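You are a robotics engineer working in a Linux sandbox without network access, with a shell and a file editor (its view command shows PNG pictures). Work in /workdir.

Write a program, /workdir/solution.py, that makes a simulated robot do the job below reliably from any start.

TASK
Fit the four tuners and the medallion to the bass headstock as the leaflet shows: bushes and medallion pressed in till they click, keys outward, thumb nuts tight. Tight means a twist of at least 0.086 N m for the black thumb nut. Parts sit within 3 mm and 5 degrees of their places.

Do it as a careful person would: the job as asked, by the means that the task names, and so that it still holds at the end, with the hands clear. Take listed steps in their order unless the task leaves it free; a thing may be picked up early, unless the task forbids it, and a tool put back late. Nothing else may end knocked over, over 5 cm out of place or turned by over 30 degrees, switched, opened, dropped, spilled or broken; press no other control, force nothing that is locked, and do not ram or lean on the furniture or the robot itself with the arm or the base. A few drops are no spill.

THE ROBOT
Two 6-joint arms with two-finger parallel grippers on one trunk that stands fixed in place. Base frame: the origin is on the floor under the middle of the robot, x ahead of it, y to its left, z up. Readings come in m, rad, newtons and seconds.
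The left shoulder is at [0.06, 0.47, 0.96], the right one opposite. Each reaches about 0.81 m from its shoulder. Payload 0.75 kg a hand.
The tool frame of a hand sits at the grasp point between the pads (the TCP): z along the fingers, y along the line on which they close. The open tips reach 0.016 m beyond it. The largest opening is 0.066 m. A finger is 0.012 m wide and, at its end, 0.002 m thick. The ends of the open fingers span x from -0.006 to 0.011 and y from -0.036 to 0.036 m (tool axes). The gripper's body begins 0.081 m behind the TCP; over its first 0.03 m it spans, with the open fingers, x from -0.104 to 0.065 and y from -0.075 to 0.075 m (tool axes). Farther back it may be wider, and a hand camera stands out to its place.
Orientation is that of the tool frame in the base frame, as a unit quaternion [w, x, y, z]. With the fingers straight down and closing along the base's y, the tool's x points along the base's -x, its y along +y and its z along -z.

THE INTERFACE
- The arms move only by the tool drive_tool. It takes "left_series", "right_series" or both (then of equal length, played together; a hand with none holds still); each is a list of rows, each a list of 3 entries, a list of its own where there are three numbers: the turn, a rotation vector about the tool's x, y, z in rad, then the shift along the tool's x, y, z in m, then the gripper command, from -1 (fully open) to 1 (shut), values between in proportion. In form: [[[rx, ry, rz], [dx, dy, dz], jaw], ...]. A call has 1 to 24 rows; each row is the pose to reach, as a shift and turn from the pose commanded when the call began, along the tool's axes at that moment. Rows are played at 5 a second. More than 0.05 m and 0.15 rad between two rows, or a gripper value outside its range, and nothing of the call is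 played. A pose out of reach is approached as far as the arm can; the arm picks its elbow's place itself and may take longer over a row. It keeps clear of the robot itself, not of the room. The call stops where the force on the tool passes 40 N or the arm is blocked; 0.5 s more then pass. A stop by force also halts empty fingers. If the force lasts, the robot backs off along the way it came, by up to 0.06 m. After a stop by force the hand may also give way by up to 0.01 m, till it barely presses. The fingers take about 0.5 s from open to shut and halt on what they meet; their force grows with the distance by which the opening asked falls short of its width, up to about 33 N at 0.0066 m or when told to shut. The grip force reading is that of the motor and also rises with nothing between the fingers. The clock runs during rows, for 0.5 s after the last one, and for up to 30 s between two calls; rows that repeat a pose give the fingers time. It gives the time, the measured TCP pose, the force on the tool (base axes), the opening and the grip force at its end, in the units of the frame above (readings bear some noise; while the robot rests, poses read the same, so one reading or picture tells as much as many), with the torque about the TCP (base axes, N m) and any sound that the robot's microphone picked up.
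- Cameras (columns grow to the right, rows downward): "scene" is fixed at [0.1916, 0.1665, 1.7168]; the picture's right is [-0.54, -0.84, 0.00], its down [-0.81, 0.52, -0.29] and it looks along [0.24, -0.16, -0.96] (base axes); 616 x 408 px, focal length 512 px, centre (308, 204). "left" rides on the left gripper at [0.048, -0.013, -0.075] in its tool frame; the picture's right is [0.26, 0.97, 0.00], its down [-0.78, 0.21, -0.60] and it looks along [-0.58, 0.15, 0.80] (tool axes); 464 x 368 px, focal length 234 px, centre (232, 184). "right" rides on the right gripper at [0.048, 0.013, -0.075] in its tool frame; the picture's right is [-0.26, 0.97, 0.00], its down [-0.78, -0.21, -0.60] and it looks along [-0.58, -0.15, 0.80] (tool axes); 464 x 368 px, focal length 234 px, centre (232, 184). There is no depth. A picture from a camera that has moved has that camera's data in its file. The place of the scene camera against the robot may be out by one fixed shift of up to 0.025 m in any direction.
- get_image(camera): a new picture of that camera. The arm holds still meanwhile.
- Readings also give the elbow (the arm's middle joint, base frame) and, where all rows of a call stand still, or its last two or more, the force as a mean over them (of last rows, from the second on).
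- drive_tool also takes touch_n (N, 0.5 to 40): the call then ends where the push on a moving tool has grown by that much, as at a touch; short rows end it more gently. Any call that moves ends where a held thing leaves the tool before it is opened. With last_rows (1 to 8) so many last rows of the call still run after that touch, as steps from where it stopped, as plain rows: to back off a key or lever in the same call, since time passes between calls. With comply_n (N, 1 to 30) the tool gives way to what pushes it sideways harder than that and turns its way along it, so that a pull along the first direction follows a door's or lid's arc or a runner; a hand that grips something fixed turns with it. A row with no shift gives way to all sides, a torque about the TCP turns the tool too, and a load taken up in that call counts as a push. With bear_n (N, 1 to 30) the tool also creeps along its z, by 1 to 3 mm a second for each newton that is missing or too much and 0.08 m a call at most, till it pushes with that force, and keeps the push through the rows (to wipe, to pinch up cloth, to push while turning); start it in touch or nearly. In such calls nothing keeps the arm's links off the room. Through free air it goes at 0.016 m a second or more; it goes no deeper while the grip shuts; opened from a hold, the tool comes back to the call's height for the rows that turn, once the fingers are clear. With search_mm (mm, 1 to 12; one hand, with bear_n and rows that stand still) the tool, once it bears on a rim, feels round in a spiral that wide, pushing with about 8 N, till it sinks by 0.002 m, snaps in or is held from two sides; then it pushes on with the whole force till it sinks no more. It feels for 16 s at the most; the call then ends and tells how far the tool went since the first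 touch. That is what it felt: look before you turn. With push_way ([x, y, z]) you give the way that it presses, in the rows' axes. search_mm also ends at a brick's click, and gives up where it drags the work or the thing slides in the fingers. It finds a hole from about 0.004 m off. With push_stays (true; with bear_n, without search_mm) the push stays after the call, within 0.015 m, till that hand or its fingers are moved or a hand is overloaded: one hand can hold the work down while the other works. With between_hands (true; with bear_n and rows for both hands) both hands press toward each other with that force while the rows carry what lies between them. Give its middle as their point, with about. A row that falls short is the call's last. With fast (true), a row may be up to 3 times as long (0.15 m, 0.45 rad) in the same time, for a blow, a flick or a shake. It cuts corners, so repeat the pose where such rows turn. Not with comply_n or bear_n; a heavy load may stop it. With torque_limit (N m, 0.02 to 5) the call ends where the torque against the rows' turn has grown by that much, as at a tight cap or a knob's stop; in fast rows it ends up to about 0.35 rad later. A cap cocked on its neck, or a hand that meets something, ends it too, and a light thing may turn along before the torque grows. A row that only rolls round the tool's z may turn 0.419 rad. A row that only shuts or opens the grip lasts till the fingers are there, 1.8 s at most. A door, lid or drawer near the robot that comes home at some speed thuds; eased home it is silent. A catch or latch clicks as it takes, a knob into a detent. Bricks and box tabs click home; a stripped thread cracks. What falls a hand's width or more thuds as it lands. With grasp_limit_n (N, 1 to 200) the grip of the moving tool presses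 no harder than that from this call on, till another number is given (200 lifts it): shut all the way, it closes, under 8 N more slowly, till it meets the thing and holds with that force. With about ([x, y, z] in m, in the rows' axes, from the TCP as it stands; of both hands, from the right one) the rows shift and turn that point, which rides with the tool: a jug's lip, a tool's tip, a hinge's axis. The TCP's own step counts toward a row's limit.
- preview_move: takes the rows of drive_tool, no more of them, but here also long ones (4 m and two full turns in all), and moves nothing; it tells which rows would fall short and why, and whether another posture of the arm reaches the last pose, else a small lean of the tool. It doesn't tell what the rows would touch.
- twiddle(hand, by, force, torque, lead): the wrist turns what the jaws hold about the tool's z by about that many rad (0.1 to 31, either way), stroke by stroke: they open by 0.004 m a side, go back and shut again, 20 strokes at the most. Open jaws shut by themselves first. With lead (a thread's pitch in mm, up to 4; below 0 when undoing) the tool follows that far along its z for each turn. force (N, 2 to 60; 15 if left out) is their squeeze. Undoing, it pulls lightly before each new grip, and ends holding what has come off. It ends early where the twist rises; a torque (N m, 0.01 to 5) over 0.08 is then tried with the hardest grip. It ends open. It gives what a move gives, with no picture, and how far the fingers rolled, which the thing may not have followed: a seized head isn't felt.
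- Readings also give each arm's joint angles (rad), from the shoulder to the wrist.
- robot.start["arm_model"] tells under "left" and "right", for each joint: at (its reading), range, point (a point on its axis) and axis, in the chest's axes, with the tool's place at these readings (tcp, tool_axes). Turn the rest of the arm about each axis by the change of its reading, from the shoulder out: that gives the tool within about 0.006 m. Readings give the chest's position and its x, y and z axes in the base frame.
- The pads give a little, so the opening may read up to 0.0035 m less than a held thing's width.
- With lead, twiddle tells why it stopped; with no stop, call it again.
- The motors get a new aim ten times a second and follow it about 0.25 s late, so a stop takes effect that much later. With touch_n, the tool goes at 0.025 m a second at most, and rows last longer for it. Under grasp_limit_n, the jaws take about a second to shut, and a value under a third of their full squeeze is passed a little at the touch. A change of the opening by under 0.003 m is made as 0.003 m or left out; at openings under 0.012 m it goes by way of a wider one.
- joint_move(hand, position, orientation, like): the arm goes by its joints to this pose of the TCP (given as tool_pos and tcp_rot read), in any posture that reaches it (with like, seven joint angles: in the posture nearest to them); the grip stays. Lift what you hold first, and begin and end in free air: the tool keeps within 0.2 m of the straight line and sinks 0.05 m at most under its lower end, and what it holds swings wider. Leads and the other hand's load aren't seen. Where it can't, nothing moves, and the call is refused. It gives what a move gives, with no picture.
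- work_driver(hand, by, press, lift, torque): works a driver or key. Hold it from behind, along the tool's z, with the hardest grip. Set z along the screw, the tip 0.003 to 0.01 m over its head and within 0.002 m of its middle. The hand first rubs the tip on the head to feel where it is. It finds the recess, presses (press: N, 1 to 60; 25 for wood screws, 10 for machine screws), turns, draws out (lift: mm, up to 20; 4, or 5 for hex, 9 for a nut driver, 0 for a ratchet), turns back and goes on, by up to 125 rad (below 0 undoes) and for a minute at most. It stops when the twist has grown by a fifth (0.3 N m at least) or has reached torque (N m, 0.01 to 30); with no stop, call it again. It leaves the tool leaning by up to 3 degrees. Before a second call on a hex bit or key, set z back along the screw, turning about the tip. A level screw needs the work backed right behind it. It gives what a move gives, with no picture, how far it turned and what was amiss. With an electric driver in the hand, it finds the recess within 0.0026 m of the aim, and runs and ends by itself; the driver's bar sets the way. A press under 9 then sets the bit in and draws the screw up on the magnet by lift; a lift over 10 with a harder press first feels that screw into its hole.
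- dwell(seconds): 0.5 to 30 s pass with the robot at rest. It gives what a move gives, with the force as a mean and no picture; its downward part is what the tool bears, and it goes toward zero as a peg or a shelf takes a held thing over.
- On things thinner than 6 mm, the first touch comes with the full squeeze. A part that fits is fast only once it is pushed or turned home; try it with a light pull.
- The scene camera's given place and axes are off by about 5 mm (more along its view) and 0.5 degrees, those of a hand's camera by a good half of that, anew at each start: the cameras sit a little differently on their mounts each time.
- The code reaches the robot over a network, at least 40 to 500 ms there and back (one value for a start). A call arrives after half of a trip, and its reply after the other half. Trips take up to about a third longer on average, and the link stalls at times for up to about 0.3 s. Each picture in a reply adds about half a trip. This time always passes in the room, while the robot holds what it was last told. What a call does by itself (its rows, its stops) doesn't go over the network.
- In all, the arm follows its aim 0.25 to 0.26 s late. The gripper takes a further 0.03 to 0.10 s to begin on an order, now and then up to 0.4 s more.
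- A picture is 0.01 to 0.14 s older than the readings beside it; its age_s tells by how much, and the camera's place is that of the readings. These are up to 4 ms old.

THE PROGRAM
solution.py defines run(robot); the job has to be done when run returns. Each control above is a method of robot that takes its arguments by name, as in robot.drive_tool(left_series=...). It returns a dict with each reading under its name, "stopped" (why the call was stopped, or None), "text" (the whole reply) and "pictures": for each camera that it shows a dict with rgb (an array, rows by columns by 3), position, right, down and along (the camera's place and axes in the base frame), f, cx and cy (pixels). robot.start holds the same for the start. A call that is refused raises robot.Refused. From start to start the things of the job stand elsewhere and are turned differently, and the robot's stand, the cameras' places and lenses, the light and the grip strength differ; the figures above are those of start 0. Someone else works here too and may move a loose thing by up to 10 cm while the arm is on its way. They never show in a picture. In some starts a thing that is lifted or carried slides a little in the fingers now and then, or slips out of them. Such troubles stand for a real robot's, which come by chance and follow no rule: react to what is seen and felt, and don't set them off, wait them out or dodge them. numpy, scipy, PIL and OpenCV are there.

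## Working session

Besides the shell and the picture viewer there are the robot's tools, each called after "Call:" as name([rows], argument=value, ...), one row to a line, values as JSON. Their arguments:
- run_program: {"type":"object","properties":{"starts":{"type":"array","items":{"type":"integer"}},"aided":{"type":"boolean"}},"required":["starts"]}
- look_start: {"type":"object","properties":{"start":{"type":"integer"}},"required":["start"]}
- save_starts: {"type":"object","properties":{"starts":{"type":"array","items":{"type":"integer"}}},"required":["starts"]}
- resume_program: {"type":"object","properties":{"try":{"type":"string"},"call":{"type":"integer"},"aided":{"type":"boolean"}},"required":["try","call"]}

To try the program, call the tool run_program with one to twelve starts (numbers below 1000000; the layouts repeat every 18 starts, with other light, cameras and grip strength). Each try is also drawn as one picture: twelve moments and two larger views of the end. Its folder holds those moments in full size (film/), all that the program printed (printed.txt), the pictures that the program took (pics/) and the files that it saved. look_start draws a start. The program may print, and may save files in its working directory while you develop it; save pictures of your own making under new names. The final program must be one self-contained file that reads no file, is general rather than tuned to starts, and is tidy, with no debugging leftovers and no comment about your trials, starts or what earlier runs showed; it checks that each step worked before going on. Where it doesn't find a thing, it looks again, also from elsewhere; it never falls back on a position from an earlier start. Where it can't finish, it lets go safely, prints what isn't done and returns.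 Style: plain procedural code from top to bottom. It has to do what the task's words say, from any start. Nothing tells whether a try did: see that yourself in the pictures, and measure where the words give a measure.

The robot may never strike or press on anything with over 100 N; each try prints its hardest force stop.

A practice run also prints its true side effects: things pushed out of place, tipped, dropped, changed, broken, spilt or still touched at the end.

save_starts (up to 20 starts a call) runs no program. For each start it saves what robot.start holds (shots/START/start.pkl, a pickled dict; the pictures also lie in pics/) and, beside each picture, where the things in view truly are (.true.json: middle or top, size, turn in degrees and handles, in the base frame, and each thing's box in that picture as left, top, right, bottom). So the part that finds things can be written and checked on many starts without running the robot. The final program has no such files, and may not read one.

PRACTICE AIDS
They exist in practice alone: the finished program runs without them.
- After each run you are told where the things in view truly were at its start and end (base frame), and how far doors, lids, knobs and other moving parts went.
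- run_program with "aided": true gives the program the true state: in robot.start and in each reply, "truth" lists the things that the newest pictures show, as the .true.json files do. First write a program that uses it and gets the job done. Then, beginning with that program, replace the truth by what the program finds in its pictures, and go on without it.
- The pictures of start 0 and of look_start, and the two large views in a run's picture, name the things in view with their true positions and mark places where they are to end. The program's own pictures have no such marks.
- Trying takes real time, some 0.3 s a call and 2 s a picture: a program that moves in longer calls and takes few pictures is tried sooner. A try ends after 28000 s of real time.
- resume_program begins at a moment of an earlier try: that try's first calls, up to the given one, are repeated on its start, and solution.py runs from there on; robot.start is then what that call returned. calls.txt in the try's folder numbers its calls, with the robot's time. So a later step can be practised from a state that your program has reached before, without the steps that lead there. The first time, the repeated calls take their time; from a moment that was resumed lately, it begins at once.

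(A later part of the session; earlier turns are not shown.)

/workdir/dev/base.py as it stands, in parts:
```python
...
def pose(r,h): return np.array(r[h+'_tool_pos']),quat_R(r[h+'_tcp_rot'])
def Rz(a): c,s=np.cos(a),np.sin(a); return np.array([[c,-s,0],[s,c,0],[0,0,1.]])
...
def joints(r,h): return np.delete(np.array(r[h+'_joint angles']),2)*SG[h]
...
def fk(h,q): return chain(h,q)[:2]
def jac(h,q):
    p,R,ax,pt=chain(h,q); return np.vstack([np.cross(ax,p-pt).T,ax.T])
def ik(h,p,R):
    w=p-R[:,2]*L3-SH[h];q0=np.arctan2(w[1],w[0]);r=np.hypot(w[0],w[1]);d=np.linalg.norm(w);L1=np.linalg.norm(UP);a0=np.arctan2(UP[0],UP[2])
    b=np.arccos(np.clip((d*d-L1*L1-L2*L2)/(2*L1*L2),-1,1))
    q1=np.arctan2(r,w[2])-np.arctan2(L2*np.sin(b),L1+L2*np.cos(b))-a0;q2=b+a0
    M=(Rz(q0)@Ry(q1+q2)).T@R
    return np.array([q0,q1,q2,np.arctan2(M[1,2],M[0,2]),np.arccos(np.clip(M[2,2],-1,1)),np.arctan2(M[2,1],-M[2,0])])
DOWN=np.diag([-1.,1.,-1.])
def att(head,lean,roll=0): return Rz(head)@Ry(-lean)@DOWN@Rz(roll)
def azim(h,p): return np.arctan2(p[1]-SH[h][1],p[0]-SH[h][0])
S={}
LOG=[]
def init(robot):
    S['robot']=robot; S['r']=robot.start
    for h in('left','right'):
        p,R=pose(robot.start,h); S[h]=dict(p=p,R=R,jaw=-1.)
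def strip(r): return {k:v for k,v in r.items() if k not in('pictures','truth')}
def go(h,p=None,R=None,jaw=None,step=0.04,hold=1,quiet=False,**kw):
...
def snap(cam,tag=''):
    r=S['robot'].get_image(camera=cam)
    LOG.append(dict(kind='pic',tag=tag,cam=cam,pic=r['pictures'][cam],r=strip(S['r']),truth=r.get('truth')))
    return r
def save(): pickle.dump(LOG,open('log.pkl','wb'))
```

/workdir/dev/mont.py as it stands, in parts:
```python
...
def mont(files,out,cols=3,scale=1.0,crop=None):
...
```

```bash
cd /workdir; ls runs; python3 -c "import matplotlib; print(matplotlib.__version__)"; pip list 2>/dev/null | head -50; which gcc g++ cc
```

```text
002_start13
003_start0
004_start1
004_start2Traceback (most recent call last):
  File "<string>", line 1, in <module>
    import matplotlib; print(matplotlib.__version__)
    ^^^^^^^^^^^^^^^^^
ModuleNotFoundError: No module named 'matplotlib'
which: no gcc in (/usr/local/sbin:/usr/local/bin:/usr/sbin:/usr/bin:/sbin:/bin)
which: no g++ in (/usr/local/sbin:/usr/local/bin:/usr/sbin:/usr/bin:/sbin:/bin)
which: no cc in (/usr/local/sbin:/usr/local/bin:/usr/sbin:/usr/bin:/sbin:/bin)
```

```bash
cd /workdir; cat > dev/plot.py <<'E'
import numpy as np, cv2
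COL=[(200,0,0),(0,0,220),(0,150,0),(180,0,180),(0,140,200),(120,120,0),(0,0,0),(120,120,120)]
def panel(series,title='',W=300,H=250,line=True):
    im=np.full((H,W,3),255,np.uint8)
    X=np.concatenate([np.asarray(s[0],float) for s in series]);Y=np.concatenate([np.asarray(s[1],float) for s in series])
    x0,x1,y0,y1=X.min(),X.max()+1e-9,Y.min(),Y.max()+1e-9
    f=lambda x,y:(int(35+(x-x0)/(x1-x0)*(W-45)),int(H-18-(y-y0)/(y1-y0)*(H-38)))
    if y0<0<y1: cv2.line(im,f(x0,0),f(x1,0),(200,200,200))
    if x0<0<x1: cv2.line(im,f(0,y0),f(0,y1),(200,200,200))
    for k,s in enumerate(series):
        P=[f(x,y) for x,y in zip(s[0],s[1])]
        for i,p in enumerate(P):
            cv2.circle(im,p,2,COL[k%8],-1)
            if i and line: cv2.line(im,P[i-1],p,COL[k%8],1,cv2.LINE_AA)
    for t,p in(('%.3g'%y1,(0,26)),('%.3g'%y0,(0,H-18)),('%.3g'%x0,(30,H-4)),('%.3g'%x1,(W-45,H-4)),(title,(60,12))): cv2.putText(im,t,p,0,0.38,(0,0,0),1,cv2.LINE_AA)
    return im
E
cat > dev/sysid.py <<'E'
from base import *
from plot import panel
from mont import mont
P=[]
for run in ('004_start1','004_start2'):
    L=pickle.load(open(f'/workdir/runs/{run}/log.pkl','rb'))[1:]
    n=len(L)//3
    for b in range(3):
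        B=L[b*n:(b+1)*n];h=B[0]['h']
        qc=np.array([ik(h,e['p'],e['R']) for e in B]);q=np.array([joints(e['r'],h) for e in B])
        q2=np.array([ik(h,*pose(e['r'],h)) for e in B])
        tau=np.array([jac(h,qq).T@np.r_[e['r'][h+'_wrist_force'],e['r'][h+'_ft_torque']] for qq,e in zip(q,B)])
        print(run,b,'ik-q',(q2-q).mean(0)*1e3,(q2-q).std(0)*1e3)
        K=[np.polyfit((q-qc)[:,j],tau[:,j],1) for j in range(6)]
        print('  K',np.array(K).T, 'res',np.array([np.std(np.polyval(K[j],(q-qc)[:,j])-tau[:,j]) for j in range(6)]))
        print('  lo',(q-qc).min(0)*1e3,'hi',(q-qc).max(0)*1e3)
        if b!=1:
            for j in range(6): P.append(panel([(np.arange(n),(qc[:,j]-qc[0,j])*1e3),(np.arange(n),(q[:,j]-qc[0,j])*1e3)],f'{run} {b} j{j}',W=500,H=200))
mont(P,'/workdir/v/m.png',3)
E
cd dev; python3 sysid.py
```

```text
004_start1 0 ik-q [ 0.0772 -0.2132  0.2074 -0.0187 -1.0339 -0.8104] [0.6136 0.8014 1.3053 1.4558 1.4965 1.5181]
  K [[ 24.7697  55.8487 100.5398   4.3606  53.1483   3.582 ]
 [ -0.0428  -0.1357   0.7193   0.0071  -0.3251   0.0039]] res [0.2759 0.9736 1.3493 0.0893 1.0093 0.0349]
  lo [ -6.5421  -9.9735 -29.6245 -11.8501  -5.9089 -10.3912] hi [ 4.7299 29.51   12.5357  6.0083 22.3334 10.25  ]
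004_start1 1 ik-q [ 0.1399  0.108   0.2166  0.0924 -1.1353 -0.8022] [0.6366 0.8808 1.1349 0.8923 1.3524 1.2865]
  K [[ 25.0338  64.1831 112.8216  18.4525  65.7059   3.1052]
 [  0.0329   0.1033  -0.5171   0.0253  -0.2053  -0.0049]] res [0.1972 0.6793 1.1747 0.1011 0.7544 0.0331]
  lo [ -6.3043 -14.7149 -12.434   -9.0261 -11.4591  -8.3799] hi [ 5.145  19.3058 22.744   5.75   14.1749 10.9768]
004_start1 2 ik-q [-0.1241  0.0994  0.0945  0.1472 -0.6821  0.5654] [0.8338 0.72   0.9403 1.4652 1.2653 1.8834]
  K [[  6.2169  95.4877 147.8442   7.8998  49.2177   0.3992]
 [  0.044    0.0735   0.1142  -0.0772  -0.0011  -0.0033]] res [0.2553 0.5871 0.7985 0.071  0.5762 0.0435]
  lo [ -7.9877 -10.0847 -13.831    0.5553 -10.1363 -21.1539] hi [ 7.0123 18.3851 14.2639 20.3584 10.5113  4.6319]
004_start2 0 ik-q [-0.022  -0.0289  0.0856  0.0283 -1.1192 -1.0356] [0.76   0.8764 1.4615 1.2437 1.4832 1.5743]
  K [[ 12.0229  76.1405 143.5858  17.9111  52.9646   4.7648]
 [ -0.0156  -0.5553   0.6741   0.0568  -0.3183  -0.0062]] res [0.3067 0.9874 1.2657 0.1017 0.9701 0.0449]
  lo [ -9.3852  -9.5531 -17.7386 -13.9236  -5.9089  -7.7882] hi [ 5.2299 30.9917 18.3123  7.2981 16.7128  8.75  ]
004_start2 1 ik-q [-0.0179  0.054   0.0473 -0.131  -0.9613 -0.6505] [0.6829 0.6884 1.055  0.7417 1.202  1.2159]
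  K [[  8.0884  65.8073 155.6375  19.0166  87.5667   4.0163]
 [  0.0058  -0.0824  -0.1575   0.0481  -0.206    0.0026]] res [0.2391 0.7595 0.8967 0.1105 0.7841 0.0352]
  lo [ -6.1066 -14.2526 -14.434   -7.2271  -8.568   -6.5197] hi [ 5.145  21.8058 15.043   6.5755  6.8338  7.4673]
004_start2 2 ik-q [ 0.006  -0.0104  0.2371  0.0895 -1.229   0.638 ] [0.6346 0.6868 1.002  1.8825 1.2859 2.167 ]
  K [[ 30.1171  92.6313 133.0292   3.3654  55.3985   0.5153]
 [  0.0133   0.0096  -0.0774  -0.0222  -0.0202   0.0066]] res [0.1965 0.5711 0.7925 0.0673 0.5216 0.0471]
  lo [ -4.9877 -11.0729  -8.299   -5.4447 -10.4402 -17.    ] hi [ 7.0123 18.4451 18.2639 17.7953  7.492   6.1583]
```

View /workdir/v/m.png

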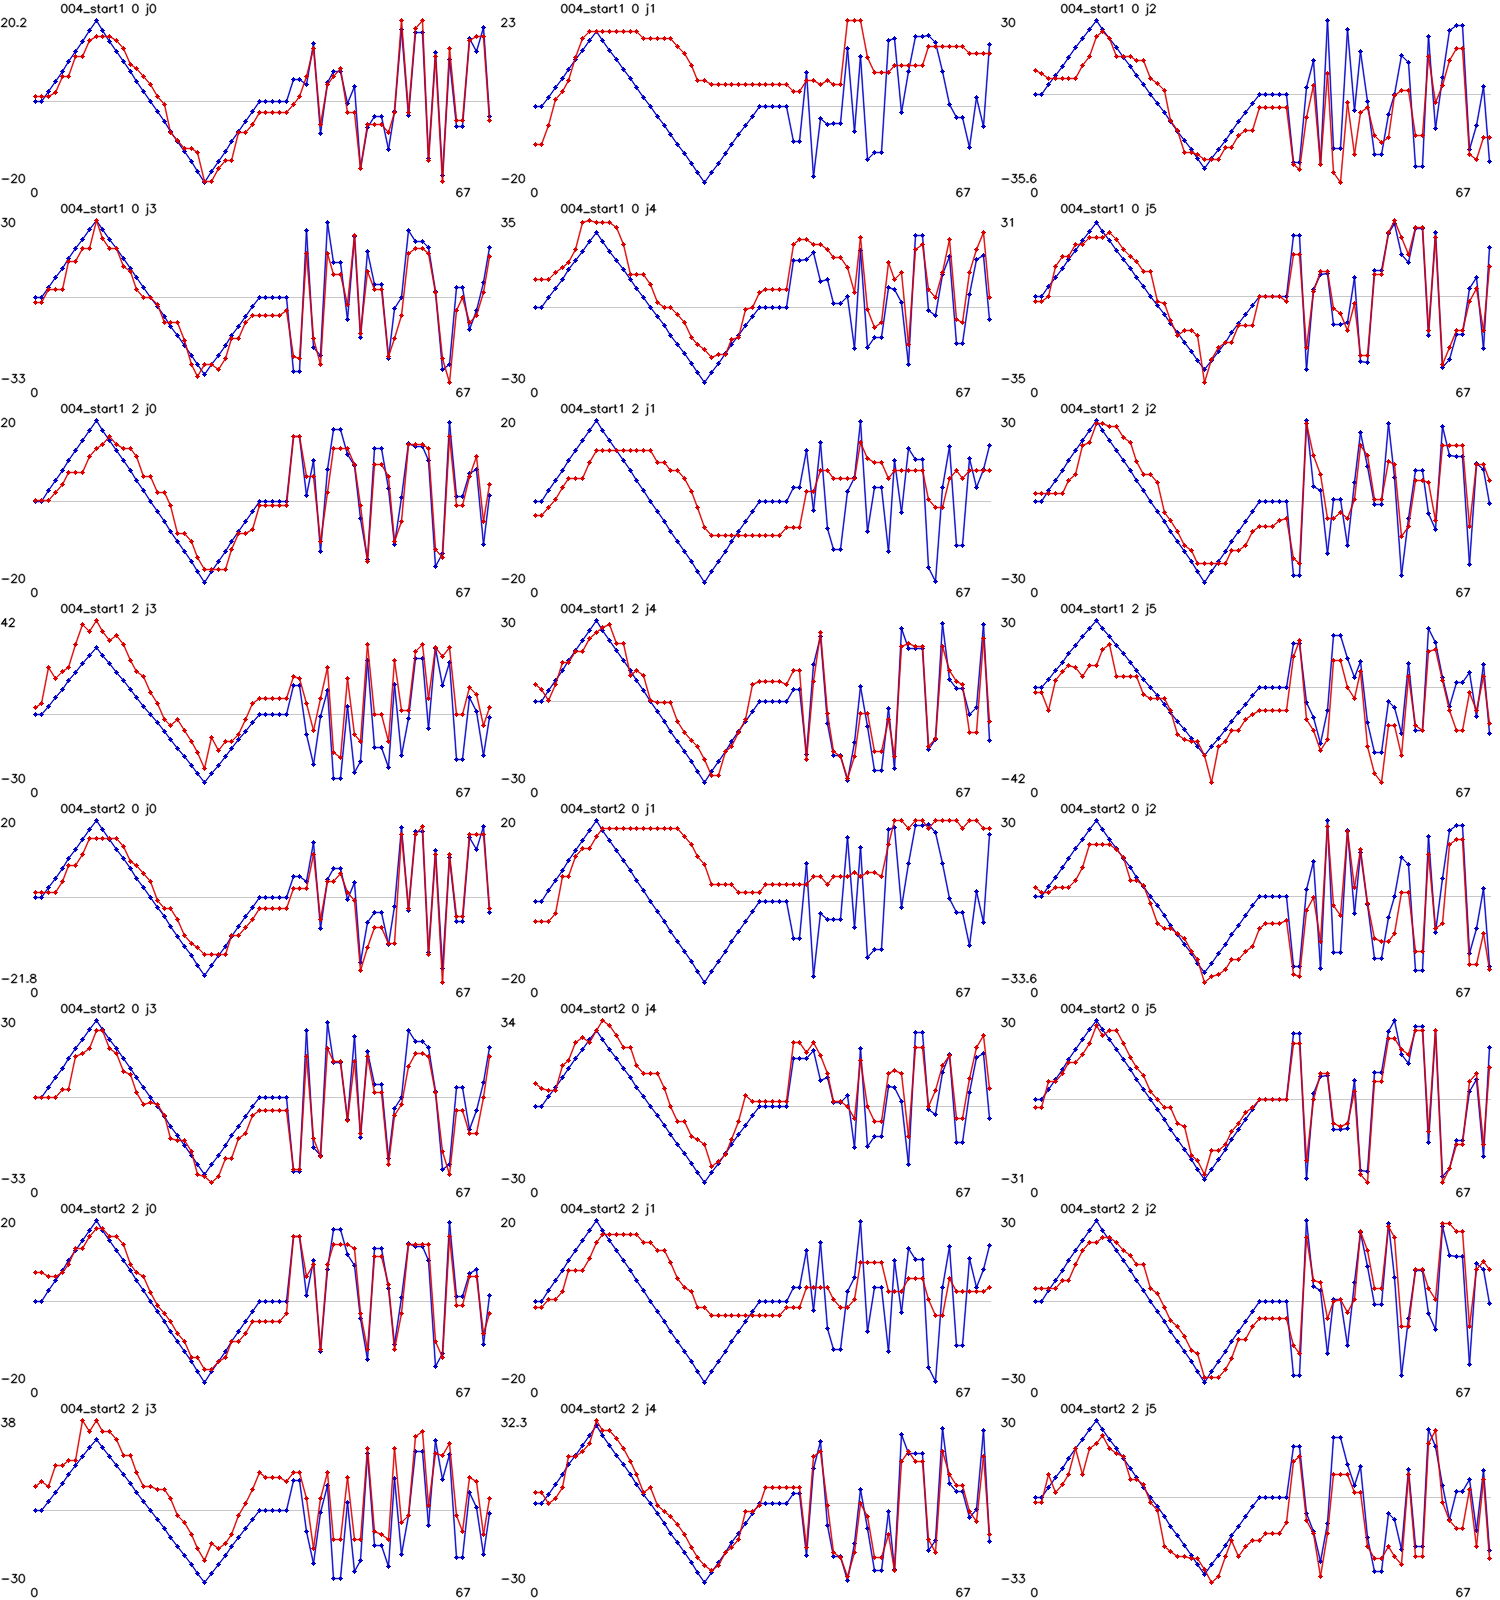

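```bash
cd /workdir/dev; cat > s2.py <<'E'
from base import *
np.set_printoptions(precision=1,suppress=True,linewidth=200,formatter={'float':lambda x:'%5.1f'%x})
L=pickle.load(open(f'/workdir/runs/004_start1/log.pkl','rb'))[1:]
B=L[:68];h='left'
qc=np.array([ik(h,e['p'],e['R']) for e in B]);q=np.array([joints(e['r'],h) for e in B])
for i,e in enumerate(B[:50]):
    tau=jac(h,q[i]).T@np.r_[e['r'][h+'_wrist_force'],e['r'][h+'_ft_torque']]
    p,R=pose(e['r'],h)
    print('%5.1f'%((qc[i,0]-qc[0,0])*1e3),(q[i]-qc[i])*1e3,tau*10,(p-B[0]['p'])*1e3,(p-e['p'])*1e3)
for j in range(6): print(np.unique(np.round(q[:,j]*1000).astype(int)))
E
python3 s2.py
```

```text
  0.0 [  1.2 -10.0   9.4  -2.0  11.0  -2.0] [  2.3   5.7  25.3   1.1  18.9   0.2] [ -2.6   2.8   1.6] [ -2.6   2.8   1.6]
  0.0 [  1.2 -10.0   8.4  -2.0  11.0  -2.0] [ -1.2  12.2  29.9   0.4  20.2   0.3] [ -2.4   2.6   1.7] [ -2.4   2.6   1.7]
  2.5 [ -1.3  -7.5   2.7  -0.8   7.2  -3.7] [  3.0   1.9  22.0   0.0  15.8  -0.3] [ -1.5   3.2  -0.5] [ -1.6   0.5   2.6]
  5.0 [ -2.8  -3.0  -1.1  -4.5   6.5   4.5] [ -6.0   4.4  21.6  -1.4  13.9   0.2] [ -1.8   4.0  -4.2] [ -1.9  -1.4   2.0]
  7.5 [ -1.3  -3.5  -4.8  -8.3   4.7   4.8] [ -5.7  -3.5   6.1  -1.8   5.0  -0.2] [ -1.0   5.8  -6.1] [ -1.1  -2.4   3.2]
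 10.0 [ -3.8  -3.0  -8.6  -1.0   3.0   1.0] [ -0.8  -8.9  -0.4  -0.5   1.8   0.0] [ -0.1   7.8  -7.8] [ -0.2  -3.1   4.6]
 12.5 [ -1.3   0.5 -12.3  -4.8   4.2   2.3] [  0.4  -4.2   4.7   0.7   4.1   0.1] [  0.6  10.8 -12.1] [  0.5  -2.9   3.4]
 15.0 [ -3.8   3.0 -11.1  -3.5  11.5  -1.5] [  2.9   3.1  16.8  -0.2  10.9  -0.6] [ -1.0  13.7 -17.1] [ -1.0  -2.8   1.4]
 17.5 [ -2.3   2.5 -10.8  -7.3   8.7  -2.2] [  3.1  -0.4   5.8  -0.3   3.4  -0.5] [ -0.8  16.4 -19.3] [ -0.7  -2.9   2.2]
 20.0 [ -3.8   0.0  -6.6  -0.0   4.0  -6.0] [  1.3  -6.9   3.4   0.4   3.9   0.3] [ -0.9  19.5 -22.4] [ -0.7  -2.6   2.1]
 17.5 [ -1.3   2.5  -0.8  -3.3   7.7  -2.2] [ -1.5  -1.0   8.9   0.1   7.6   0.3] [ -1.6  18.9 -22.6] [ -1.5  -0.4  -1.1]
 15.0 [  1.2   5.0  -0.1  -3.5  11.5   3.5] [  0.4   7.8  23.4   0.6  14.6   0.1] [ -1.6  18.1 -21.8] [ -1.6   1.6  -3.3]
 12.5 [  2.7   7.5  -3.3   0.2  13.2   4.3] [ -0.7   4.6   5.8  -0.2   3.8   0.3] [ -0.5  15.8 -19.2] [ -0.6   2.1  -3.7]
 10.0 [  3.2  10.0   0.4  -3.0  10.0   4.0] [ -1.4   1.3   0.6   0.4   1.2   0.3] [ -0.9  13.1 -18.4] [ -1.0   2.2  -6.0]
  7.5 [  1.7  12.5   4.2  -1.3   1.7   4.8] [  0.1   2.5  -6.3   0.4  -5.2   0.2] [ -0.8   9.9 -17.6] [ -0.9   1.7  -8.3]
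  5.0 [  3.2  15.0   5.9  -4.5   5.5   6.5] [  3.3  18.8  19.4   1.7   7.6   0.4] [ -1.9   8.4 -17.2] [ -2.0   3.0 -11.0]
  2.5 [  3.7  15.5   9.7  -3.8   9.2   6.3] [  0.5  19.9  13.0   1.0   4.0   0.5] [ -2.8   7.0 -16.8] [ -2.9   4.3 -13.7]
  0.0 [  4.2  18.0   6.4  -0.0   9.0  10.0] [ -1.9  18.7  13.9  -0.1   5.3   0.2] [ -1.4   4.8 -13.8] [ -1.4   4.8 -13.8]
 -2.5 [  3.7  20.5   8.2   0.7   5.7   1.8] [ -5.7  18.8  12.1  -0.7   3.8   0.5] [ -2.2   1.4 -12.8] [ -2.1   4.1 -16.0]
 -5.0 [  4.2  23.0   8.9  -2.5   7.5   4.5] [  4.7  23.3  11.8   2.0   2.3   0.4] [ -2.2  -0.5 -10.7] [ -2.0   4.9 -17.0]
 -7.5 [ -0.3  25.5   0.7   1.2  11.2   1.2] [ -3.9  17.2   5.9  -0.9  -0.5   0.2] [ -2.5  -6.0  -6.1] [ -2.2   2.1 -15.6]
-10.0 [  0.2  26.0   0.4   5.0  12.0  -1.0] [  2.5  18.9   6.1   0.7  -1.3   0.1] [ -2.4  -8.3  -4.4] [ -1.9   2.4 -17.2]
-12.5 [  0.7  26.5  -4.8   1.7  12.7   4.8] [ -0.8  14.1  10.2   0.5   1.6   0.4] [ -1.4 -11.1   0.1] [ -0.8   2.3 -15.9]
-15.0 [  3.2  26.0  -1.1  -3.5  10.5   8.5] [  4.0  15.9  -3.6   1.8  -7.3   0.5] [ -1.4 -13.0   3.9] [ -0.5   3.0 -15.4]
-17.5 [  4.7  24.5   1.7  -4.8  11.2  10.3] [ -2.7  11.2  -7.5   0.3  -8.6   0.9] [ -1.8 -15.6   6.4] [ -0.7   3.0 -16.2]
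-20.0 [  0.2  27.0   3.4   4.0  13.0  -5.0] [  2.2  22.8   8.6  -0.1  -0.5  -0.5] [ -3.7 -17.8   6.9] [ -2.4   3.4 -19.0]
-17.5 [ -2.3  23.5  -0.3   0.2   6.2   0.3] [ -4.2  22.7  16.6  -0.5   3.7   0.1] [ -3.1 -18.3   7.8] [ -2.0   0.3 -14.8]
-15.0 [ -1.8  21.0  -4.1  -5.5   3.5   1.5] [ -5.4   9.1  -5.4  -0.8  -7.5   0.6] [ -1.8 -17.0   8.0] [ -0.9  -1.0 -11.3]
-12.5 [ -2.3  18.5  -2.8  -5.3  -0.3  -0.2] [ -2.7  10.5  -5.6  -1.2  -9.3  -0.3] [ -1.7 -14.8   6.4] [ -1.1  -1.4  -9.6]
-10.0 [ -4.8  16.0  -6.6  -1.0   2.0  -4.0] [ -2.2  -0.7 -17.3  -1.4 -14.3  -0.6] [ -1.2 -13.1   5.8] [ -0.7  -2.4  -7.0]
 -7.5 [ -0.3  13.5  -5.3  -4.8  -0.8  -0.7] [ -2.4  -8.8 -26.7  -0.0 -18.5   0.2] [  0.0  -9.2   3.7] [  0.3  -1.1  -5.8]
 -5.0 [ -2.8  11.0  -7.1  -2.5   6.5  -4.5] [  1.3  -3.9  -7.2  -0.6  -4.7  -0.5] [ -1.2  -7.2   2.7] [ -1.0  -1.8  -3.6]
 -2.5 [ -3.3   8.5 -10.8  -3.3   3.7  -8.2] [  0.4  -5.1 -12.1  -0.7  -8.8  -0.5] [ -0.7  -6.0   2.0] [ -0.6  -3.3  -1.2]
  0.0 [ -2.8   6.0  -5.6  -7.0   6.0   0.0] [ -4.0  -1.9   1.4  -1.4   0.3  -0.2] [ -1.3  -1.9  -1.5] [ -1.3  -1.9  -1.5]
  0.0 [ -2.8   6.0  -5.6  -7.0   7.0   0.0] [  3.6   2.7   6.2   0.4   2.5  -0.4] [ -1.4  -1.8  -1.6] [ -1.4  -1.8  -1.6]
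  0.0 [ -2.8   6.0  -5.6  -7.0   7.0   0.0] [  0.1  -0.0   2.1  -0.7   0.6  -0.4] [ -1.4  -1.8  -1.6] [ -1.4  -1.8  -1.6]
  0.0 [ -2.8   6.0  -5.6  -7.0   7.0   0.0] [  1.0   3.7   3.2   0.2   0.1   0.0] [ -1.4  -1.7  -1.6] [ -1.4  -1.7  -1.6]
  0.0 [ -2.8   6.0  -5.6  -5.0   7.0  -2.0] [ -2.3  -3.0  -1.9  -0.9  -1.2  -0.2] [ -1.4  -1.5  -1.7] [ -1.4  -1.5  -1.7]
  5.5 [ -6.2  13.2  -1.0   6.0   6.2  -7.8] [ -2.7  17.9  22.0  -0.3   9.7   0.2] [ -0.6  -4.4   6.2] [ -2.4  -0.8  -8.1]
  5.5 [ -4.2  13.2  -3.0   5.0   8.2  -7.8] [ -3.6  18.9  21.4  -0.6   8.9   0.2] [ -0.2  -4.2   6.7] [ -2.0  -0.6  -7.6]
  4.3 [  2.0  -2.2 -12.2  -9.1   8.0   8.8] [ -0.1 -17.1 -14.2  -0.3  -3.9   0.0] [  2.0   6.5  -2.6] [  1.0  -1.6   5.1]
 14.3 [ -1.1  25.7 -10.4   3.5   3.2  -0.5] [ -2.5   0.4 -27.3   0.2 -22.9   0.6] [ -1.3   7.6  -7.1] [  0.4  -0.8 -11.3]
 -8.0 [  2.2   9.1  -0.3  -3.5  14.7   1.2] [ -3.3  10.7  19.6  -1.3  12.6  -0.4] [ -3.3  -7.2   4.8] [ -1.6   2.6  -6.8]
  4.6 [ -0.4  11.7 -21.4 -11.9  11.8   1.0] [  1.5 -13.5 -18.1  -0.2  -8.4  -0.5] [ -1.4   8.3  -8.5] [  0.9  -3.6   0.4]
  7.5 [ -1.3  10.5  -9.7  -4.3  18.4   6.4] [ -0.4  11.8  25.4   0.5  16.0   0.5] [  7.0   1.0   7.1] [ -1.4  -0.4  -3.6]
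  7.5 [  0.7  10.5 -13.7  -4.3  18.4   4.4] [ -4.7   8.3  28.8  -0.8  19.6   0.1] [  7.9   1.2   8.1] [ -0.5  -0.2  -2.6]
 -0.6 [ -2.2   7.4 -29.6   5.5  11.7  -3.3] [  2.8 -10.8  -8.8   1.8  -3.6   0.6] [ -3.6   0.6 -12.9] [  3.8  -3.7   6.0]
  3.8 [ -6.5  29.5 -18.1   0.6  22.3 -10.4] [ -3.8  10.8  16.1  -1.9   9.5  -0.4] [  4.7  -1.7  -4.4] [ -2.9  -2.9 -12.0]
-16.6 [ -0.1   9.7 -24.8   1.6   5.4   2.5] [ -1.2 -12.0 -14.6   0.9  -8.5   0.6] [-11.0  -5.6 -13.4] [  4.1  -2.7   2.2]
 -6.6 [  0.8  27.0  -2.6  -7.8  15.1   2.9] [  3.5   9.8  -8.0   0.3  -8.5  -0.2] [ -0.4  -2.4  -5.4] [ -2.8   1.2 -16.1]
[-745 -742 -740 -738 -737 -735 -733 -731 -730 -728 -726 -724 -723 -721 -719 -717 -716 -714 -712 -710 -709 -707 -705]
[590 595 602 604 606 607 609 611 613 614 616 618 620 623]
[1171 1175 1176 1178 1180 1182 1183 1185 1187 1189 1190 1192 1196 1197 1199 1201 1203 1206 1208 1210 1211 1213 1215 1216 1218 1220 1222 1225 1229 1230 1232]
[-33 -31 -28 -26 -24 -23 -17 -16 -14 -10  -7  -5  -3  -2   0   2   3   9  10  12  14  16  17  19  23  24  30]
[915 916 918 920 922 923 927 929 930 932 934 935 937 939 941 942 944 946 948 949 951 953 955 958 960 962 963 965 967 969 970]
[-35 -28 -26 -24 -21 -19 -16 -14 -12 -10  -7  -5  -3  -2   0   2   3   9  10  12  14  16  17  19  21  23  24  26  28  31]
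```

```bash
cd /workdir; cat dev/base.py > solution.py; cat >> solution.py <<'E'
def run(robot):
    init(robot)
    go('right',[0.30,-0.30,1.0],DOWN,quiet=True)
    h='left';p=np.array([0.50,0.08,0.90]);lean=0.35
    a=azim(h,p);R=att(a,lean);go(h,p+[0,0,0.04],R,quiet=True);go(h,p,R,step=0.01,quiet=True)
    for u in(Rz(a)[:,0],Rz(a)[:,1],np.array([0,0,-1.])):
        for s in [1]*20+[-1]*25:
            p=p+u*0.0003*s
            go(h,p,hold=0,quiet=True)
    for k in range(10):
        p=p+[0,0,1e-5]
        go(h,p,hold=0,quiet=True)
    save()
E
cd dev;cat > s3.py <<'E'
from base import *
from plot import panel
from mont import mont
import sys
L=pickle.load(open(f'/workdir/runs/{sys.argv[1]}/log.pkl','rb'))[2:];h='left'
A=Rz(azim(h,L[0]['p']));n=np.arange(len(L))
pc=np.array([A.T@(e['p']-L[0]['p']) for e in L])*1e3;pm=np.array([A.T@(pose(e['r'],h)[0]-L[0]['p']) for e in L])*1e3
rm=np.array([A.T@Rot.from_matrix(pose(e['r'],h)[1]@e['R'].T).as_rotvec() for e in L])*1e3
F=np.array([A.T@e['r'][h+'_wrist_force'] for e in L])
qc=np.array([ik(h,e['p'],e['R']) for e in L]);q=np.array([joints(e['r'],h) for e in L])
P=[panel([(n,pc[:,j]),(n,pm[:,j])],'p%d'%j,W=520,H=260) for j in range(3)]+[panel([(n,rm[:,j])],'r%d'%j,W=520,H=260) for j in range(3)]+[panel([(n,F[:,j])],'F%d'%j,W=520,H=260) for j in range(3)]
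P+=[panel([(n,(qc[:,j]-qc[0,j])*1e3),(n,(q[:,j]-qc[0,j])*1e3)],f'j{j}',W=520,H=260) for j in range(6)]
mont(P,'/workdir/v/m.png',3)
E
```

```text
(no output)
```

Call:
run_program(starts=[1])

```text
start 1: the program ran to its end; ended at 129 s after 148 calls; force stops 0; side effects: none; picture: runs/005_start1/film.png
truly, at the start (base frame, m): tuner plate middle [0.461, 0.142, 0.746], turned -88.0 degrees; geared string post middle [0.441, -0.069, 0.769], turned -90.0 degrees; tuner plate middle [0.433, 0.295, 0.746], turned -68.0 degrees; geared string post middle [0.441, -0.123, 0.769], turned -90.0 degrees; tuner plate middle [0.568, 0.176, 0.746], turned -80.0 degrees; geared string post middle [0.441, -0.177, 0.769], turned -90.0 degrees; tuner plate middle [0.571, 0.329, 0.746], turned -76.0 degrees; geared string post middle [0.441, -0.231, 0.769], turned -90.0 degrees; brass bush middle [0.361, 0.18, 0.757], turned -91.0 degrees; black thumb nut middle [0.361, -0.07, 0.766], turned -90.0 degrees; brass bush middle [0.361, 0.13, 0.757], turned -90.0 degrees; black thumb nut middle [0.361, -0.12, 0.766], turned -90.0 degrees; brass bush middle [0.35, 0.097, 0.757], turned -88.0 degrees; black thumb nut middle [0.361, -0.17, 0.766], turned -90.0 degrees; brass bush middle [0.361, 0.03, 0.757], turned -90.0 degrees; black thumb nut middle [0.361, -0.22, 0.766], turned -90.0 degrees
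truly, at the end (base frame, m): tuner plate middle [0.461, 0.142, 0.746], turned -88.0 degrees; geared string post middle [0.441, -0.069, 0.769], turned -90.0 degrees; tuner plate middle [0.433, 0.295, 0.746], turned -68.0 degrees; geared string post middle [0.441, -0.123, 0.769], turned -90.0 degrees; tuner plate middle [0.568, 0.176, 0.746], turned -80.0 degrees; tuner plate middle [0.571, 0.329, 0.746], turned -76.0 degrees; geared string post middle [0.441, -0.231, 0.769], turned -90.0 degrees; brass bush middle [0.361, 0.18, 0.757], turned -91.0 degrees; black thumb nut middle [0.361, -0.07, 0.766], turned -90.0 degrees; brass bush middle [0.361, 0.13, 0.757], turned -90.0 degrees; black thumb nut middle [0.361, -0.12, 0.766], turned -90.0 degrees; brass bush middle [0.35, 0.097, 0.757], turned -88.0 degrees; black thumb nut middle [0.361, -0.17, 0.766], turned -90.0 degrees; brass bush middle [0.361, 0.03, 0.757], turned -90.0 degrees; black thumb nut middle [0.361, -0.22, 0.766], turned -90.0 degrees; round blue medallion middle [0.361, -0.02, 0.757], turned -90.0 degrees
```

```bash
cd /workdir/dev; python3 s3.py 005_start1
```

```text
(no output)
```

View /workdir/v/m.png

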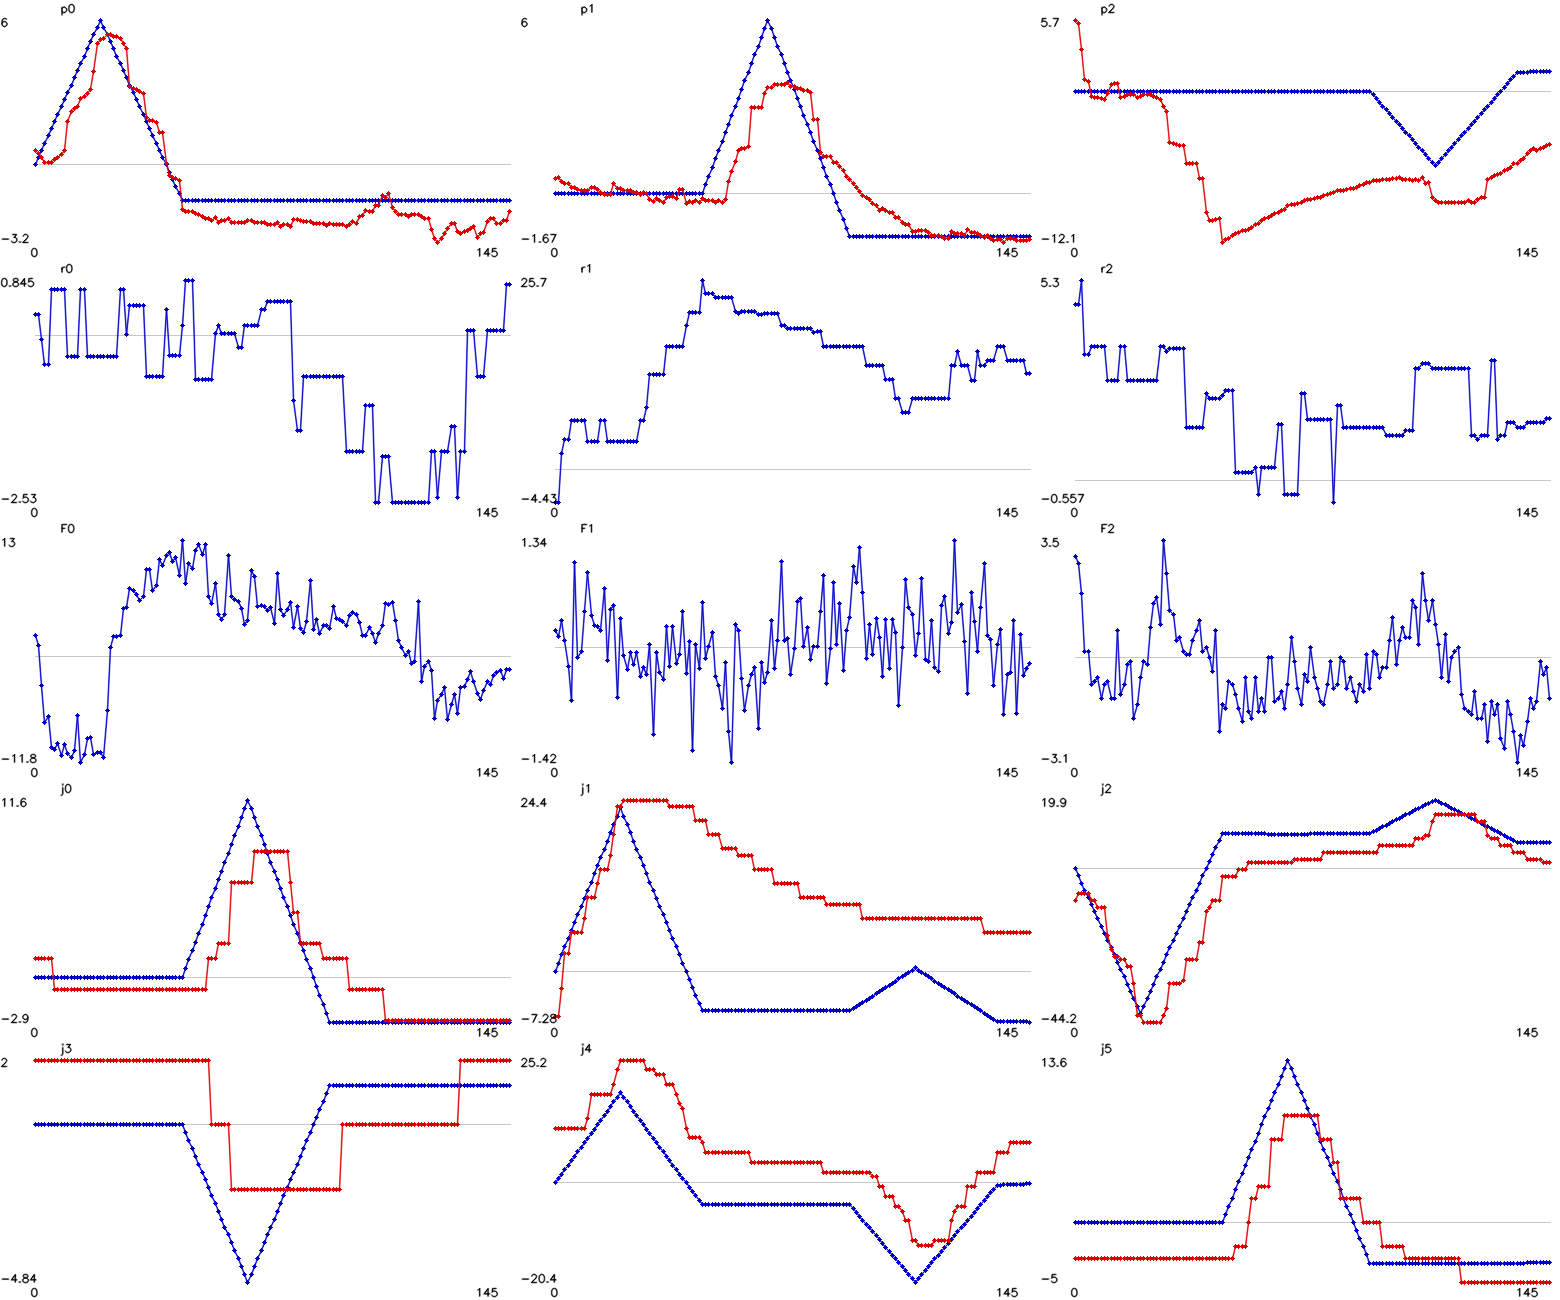

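```bash
cd /workdir; cat dev/base.py > solution.py; cat >> solution.py <<'E'
def run(robot):
    init(robot)
    go('right',[0.30,-0.30,1.0],DOWN,quiet=True)
    h='left';p=np.array([0.50,0.08,0.90]);lean=0.35
    a=azim(h,p);R=att(a,lean);go(h,p+[0,0,0.04],R,quiet=True);go(h,p,R,step=0.01,quiet=True)
    u=Rz(a)[:,1]
    for mode in range(4):
        for s in [1]*20+[-1]*20:
            d=u*0.0003*s;p=p+d;dl=list(R.T@d);z=[0,0,0]
            if mode==0: r=robot.drive_tool(left_series=[[[0,0,0.04],dl,-1],[z,dl,-1]])
            if mode==1: r=robot.drive_tool(left_series=[[z,dl,-1]],touch_n=30)
            if mode==2: r=robot.drive_tool(left_series=[[z,dl,-1]]*3)
            if mode==3:
                q=Rot.from_matrix(R).as_quat()
                r=robot.joint_move(hand=h,position=list(p),orientation=[q[3],q[0],q[1],q[2]])
            LOG.append(dict(kind='move',h=h,p=p,R=R,r=strip(r)))
        print(r['text'][-300:],r['time'])
    save()
E
```

```text
(no output)
```

Call:
run_program(starts=[1])

```text
start 1: the program ran to its end; ended at 166 s after 163 calls; force stops 0; side effects: none; picture: runs/006_start1/film.png
truly, at the start (base frame, m): tuner plate middle [0.461, 0.142, 0.746], turned -88.0 degrees; geared string post middle [0.441, -0.069, 0.769], turned -90.0 degrees; tuner plate middle [0.433, 0.295, 0.746], turned -68.0 degrees; geared string post middle [0.441, -0.123, 0.769], turned -90.0 degrees; tuner plate middle [0.568, 0.176, 0.746], turned -80.0 degrees; geared string post middle [0.441, -0.177, 0.769], turned -90.0 degrees; tuner plate middle [0.571, 0.329, 0.746], turned -76.0 degrees; geared string post middle [0.441, -0.231, 0.769], turned -90.0 degrees; brass bush middle [0.361, 0.18, 0.757], turned -91.0 degrees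; black thumb nut middle [0.361, -0.07, 0.766], turned -90.0 degrees; brass bush middle [0.361, 0.13, 0.757], turned -90.0 degrees; black thumb nut middle [0.361, -0.12, 0.766], turned -90.0 degrees; brass bush middle [0.35, 0.097, 0.757], turned -88.0 degrees; black thumb nut middle [0.361, -0.17, 0.766], turned -90.0 degrees; brass bush middle [0.361, 0.03, 0.757], turned -90.0 degrees; black thumb nut middle [0.361, -0.22, 0.766], turned -90.0 degrees
truly, at the end (base frame, m): tuner plate middle [0.461, 0.142, 0.746], turned -88.0 degrees; geared string post middle [0.441, -0.069, 0.769], turned -90.0 degrees; tuner plate middle [0.433, 0.295, 0.746], turned -68.0 degrees; geared string post middle [0.441, -0.123, 0.769], turned -90.0 degrees; tuner plate middle [0.568, 0.176, 0.746], turned -80.0 degrees; tuner plate middle [0.571, 0.329, 0.746], turned -76.0 degrees; geared string post middle [0.441, -0.231, 0.769], turned -90.0 degrees; brass bush middle [0.361, 0.18, 0.757], turned -91.0 degrees; black thumb nut middle [0.361, -0.07, 0.766], turned -90.0 degrees; brass bush middle [0.361, 0.13, 0.757], turned -90.0 degrees; black thumb nut middle [0.361, -0.12, 0.766], turned -90.0 degrees; brass bush middle [0.35, 0.097, 0.757], turned -88.0 degrees; black thumb nut middle [0.361, -0.17, 0.766], turned -90.0 degrees; brass bush middle [0.361, 0.03, 0.757], turned -90.0 degrees; black thumb nut middle [0.361, -0.22, 0.766], turned -90.0 degrees; round blue medallion middle [0.361, -0.02, 0.757], turned -90.0 degrees
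right_finger_force: 0.1
right_joint angles: [0.611, -0.192, 0.0, 1.984, 0.007, 1.353, 0.609]
right_elbow: [0.0609, -0.469, 1.2662]
left joints allow a turn about the tool's z of: [2.967, -2.967]
chest position: [-0.0001, 0.0001, 0.9599]
chest axes: [[1.0, 0.0, 0.0], [0.0, 1.0, 0.0], [0.0, 0.0, 1.0]] 48.7

right_finger_force: 0.0
right_joint angles: [0.611, -0.195, 0.0, 1.984, 0.007, 1.353, 0.609]
right_elbow: [0.0601, -0.47, 1.2662]
left joints allow a turn about the tool's z of: [2.967, -2.967]
chest position: [-0.0001, 0.0001, 0.9599]
chest axes: [[1.0, 0.0, 0.0], [0.0, 1.0, 0.0], [0.0, 0.0, 1.0]] 82.5

right_finger_force: 0.1
right_joint angles: [0.611, -0.195, 0.0, 1.984, 0.007, 1.353, 0.609]
right_elbow: [0.0601, -0.47, 1.2662]
left joints allow a turn about the tool's z of: [2.967, -2.967]
chest position: [-0.0001, 0.0001, 0.9599]
chest axes: [[1.0, 0.0, 0.0], [0.0, 1.0, 0.0], [0.0, 0.0, 1.0]] 132.1
]
right_ft_torque: [-0.01, -0.01, -0.02]
right_finger_gap: 0.066
right_finger_force: 0.1
right_joint angles: [0.611, -0.195, 0.0, 1.984, 0.007, 1.353, 0.609]
right_elbow: [0.0601, -0.47, 1.2662]
chest position: [-0.0001, 0.0001, 0.9599]
chest axes: [[1.0, 0.0, 0.0], [0.0, 1.0, 0.0], [0.0, 0.0, 1.0]] 165.8
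```

```bash
cd /workdir/dev; python3 s3.py 006_start1
```

```text
(no output)
```

View /workdir/v/m.png

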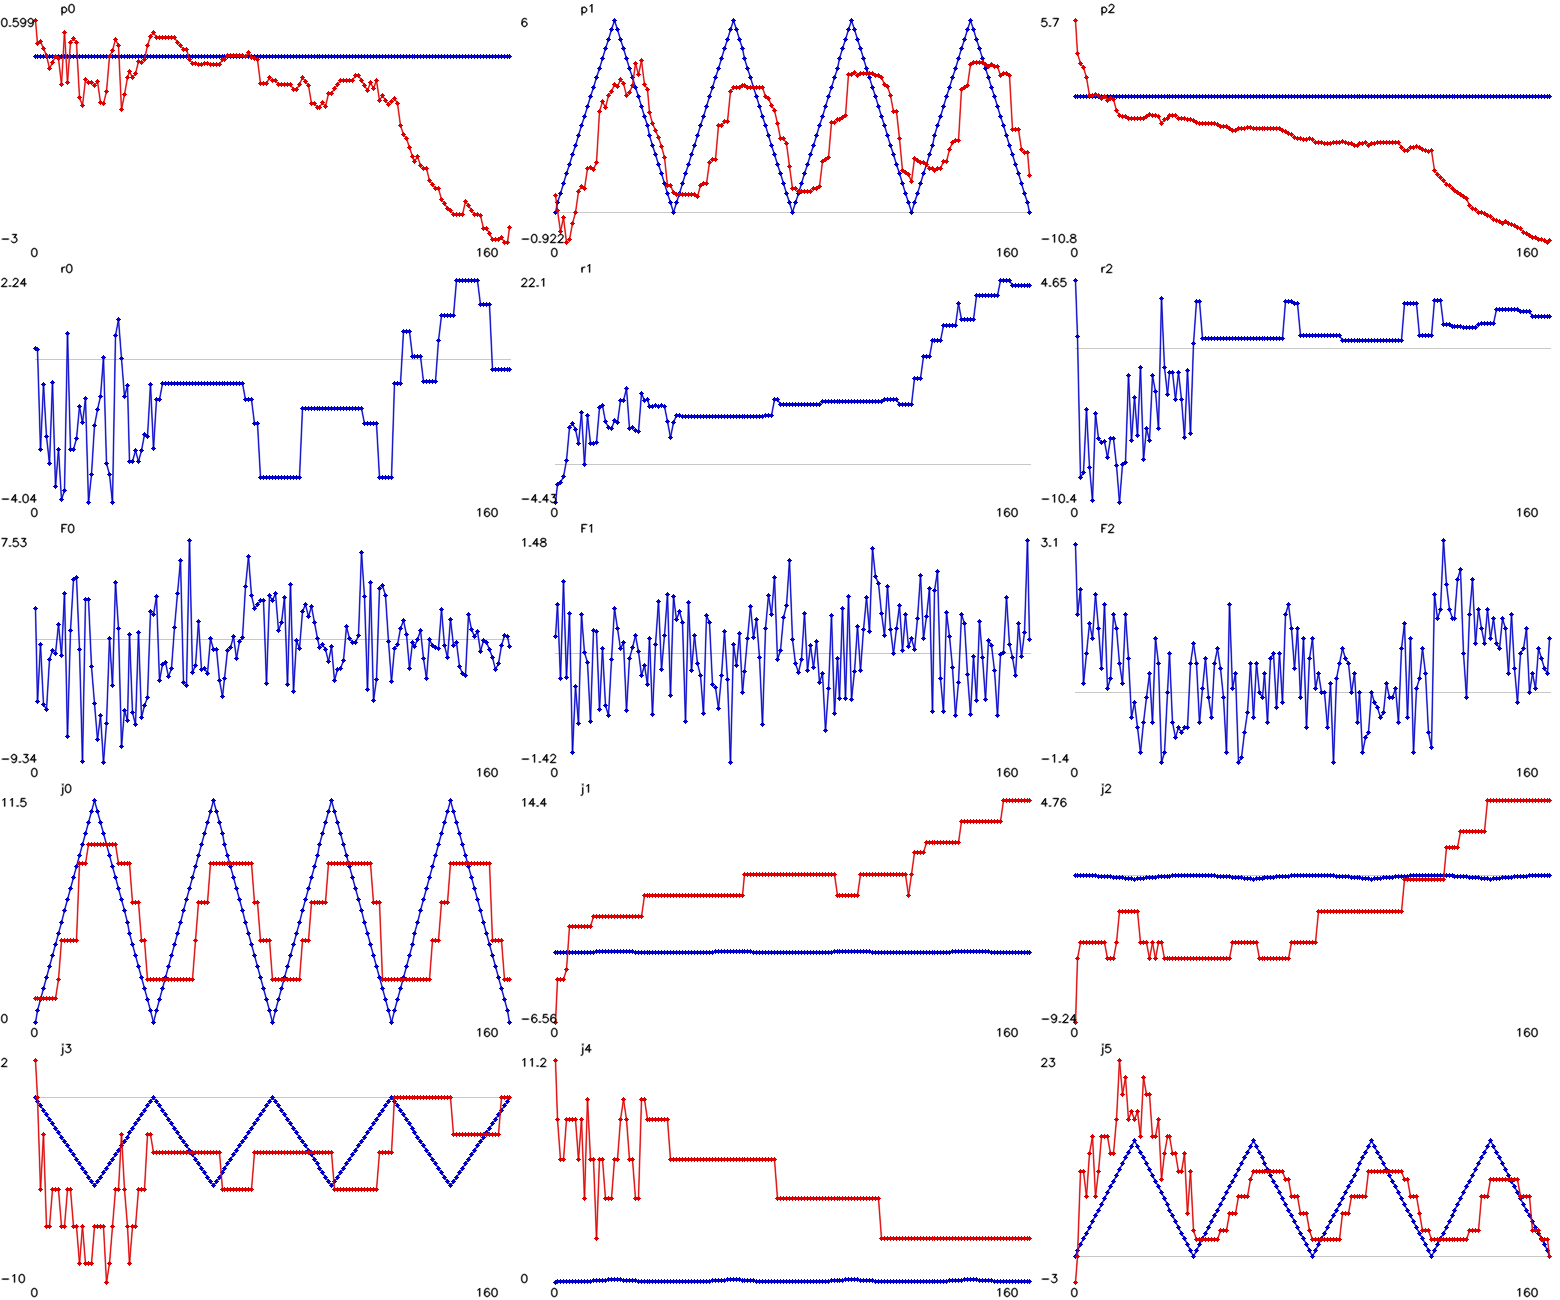

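```bash
cd /workdir; cat >> dev/base.py <<'E'
def goq(h,p,R,jaw=None,hold=1):
    c=S[h];jaw=c['jaw'] if jaw is None else jaw
    qa=ik(h,c['p'],c['R']);qb=ik(h,np.array(p,float),R)
    n=1
    while True:
        P=[fk(h,qa+(qb-qa)*k/n) for k in range(n+1)]
        if all(np.linalg.norm(a[0]-b[0])<0.04 and Rot.from_matrix(a[1].T@b[1]).magnitude()<0.13 for a,b in zip(P,P[1:])): break
        n+=1
    P=P[1:]+[P[-1]]*hold
    for i in range(0,len(P),20):
        rows=[[list(Rot.from_matrix(c['R'].T@R).as_rotvec()),list(c['R'].T@(p-c['p'])),jaw] for p,R in P[i:i+20]]
        r=S['robot'].drive_tool(**{h+'_series':rows});S['r']=r
        c['p'],c['R']=P[i:i+20][-1];c['jaw']=jaw
    pm,Rm=pose(r,h)
    LOG.append(dict(kind='move',h=h,p=c['p'],R=c['R'],r=strip(r)))
    if r['stopped'] or np.linalg.norm(pm-c['p'])>0.025: print(h,r['time'],c['p'],pm,r['stopped'],r['text'][-300:])
    return r
def at(h,p,lean,roll=0,dhead=0,**kw):
    return goq(h,p,att(azim(h,p)+np.radians(dhead),np.radians(lean),np.radians(roll)),**kw)
E
cat dev/base.py > solution.py; cat >> solution.py <<'E'
def run(robot):
    init(robot)
    at('right',[0.30,-0.33,1.0],0)
    h='left'
    for p,lean,roll,dh in [([0.42,0.12,0.98],0,-45,0),([0.48,0.25,0.95],0,-25,0),([0.44,0.05,0.92],0,-45,0),([0.51,0.06,0.86],22,0,0),([0.55,0.02,0.85],24,0,0),([0.36,0.12,0.83],22,0,0),([0.36,-0.06,0.84],22,0,0),
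        ([0.42,0.12,0.92],10,-90,0),([0.45,0.15,0.92],25,-168,0),([0.45,0.16,0.81],25,-168,0),([0.43,0.28,0.80],10,-168,0),([0.36,0.15,0.82],25,-168,0),([0.36,0.03,0.82],25,-168,0),([0.36,-0.07,0.83],25,-168,0),([0.36,-0.15,0.84],35,-168,0),
        ([0.44,-0.09,0.86],35,-168,0),([0.53,0.05,0.92],30,-168,0),([0.51,0.11,0.85],22,-168,0),([0.51,0.04,0.85],22,-168,0),([0.55,0.02,0.85],24,-168,0),([0.55,0.09,0.85],22,-168,0),([0.55,0.09,0.88],22,-168,0),([0.53,-0.02,0.85],30,-168,0),([0.50,0.09,0.87],5,-168,0),([0.50,0.09,0.87],5,-90,0),([0.50,0.09,0.87],5,0,0),([0.50,0.09,0.87],5,90,0),([0.50,0.09,0.87],5,160,0)]:
        at(h,p,lean,roll,dh);snap(h)
    at(h,[0.33,0.33,1.0],0);snap('scene')
    h='right'
    for p,lean,roll,dh in [([0.40,-0.10,0.98],0,45,0),([0.44,-0.05,0.92],0,45,0),([0.50,0.0,0.88],25,0,0),([0.44,-0.15,0.86],25,0,0),([0.36,-0.12,0.83],22,0,0),([0.42,-0.12,0.92],10,90,0),([0.42,-0.15,0.92],25,168,0),([0.36,-0.2,0.83],25,168,0),([0.36,-0.02,0.82],25,168,0),([0.44,-0.2,0.86],30,168,0),([0.50,-0.05,0.92],30,168,0),([0.53,-0.02,0.87],22,168,0),([0.51,0.04,0.87],30,168,0)]:
        at(h,p,lean,roll,dh);snap(h)
    at('right',[0.30,-0.33,1.0],0)
    save()
E
```

```text
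(no output)
```

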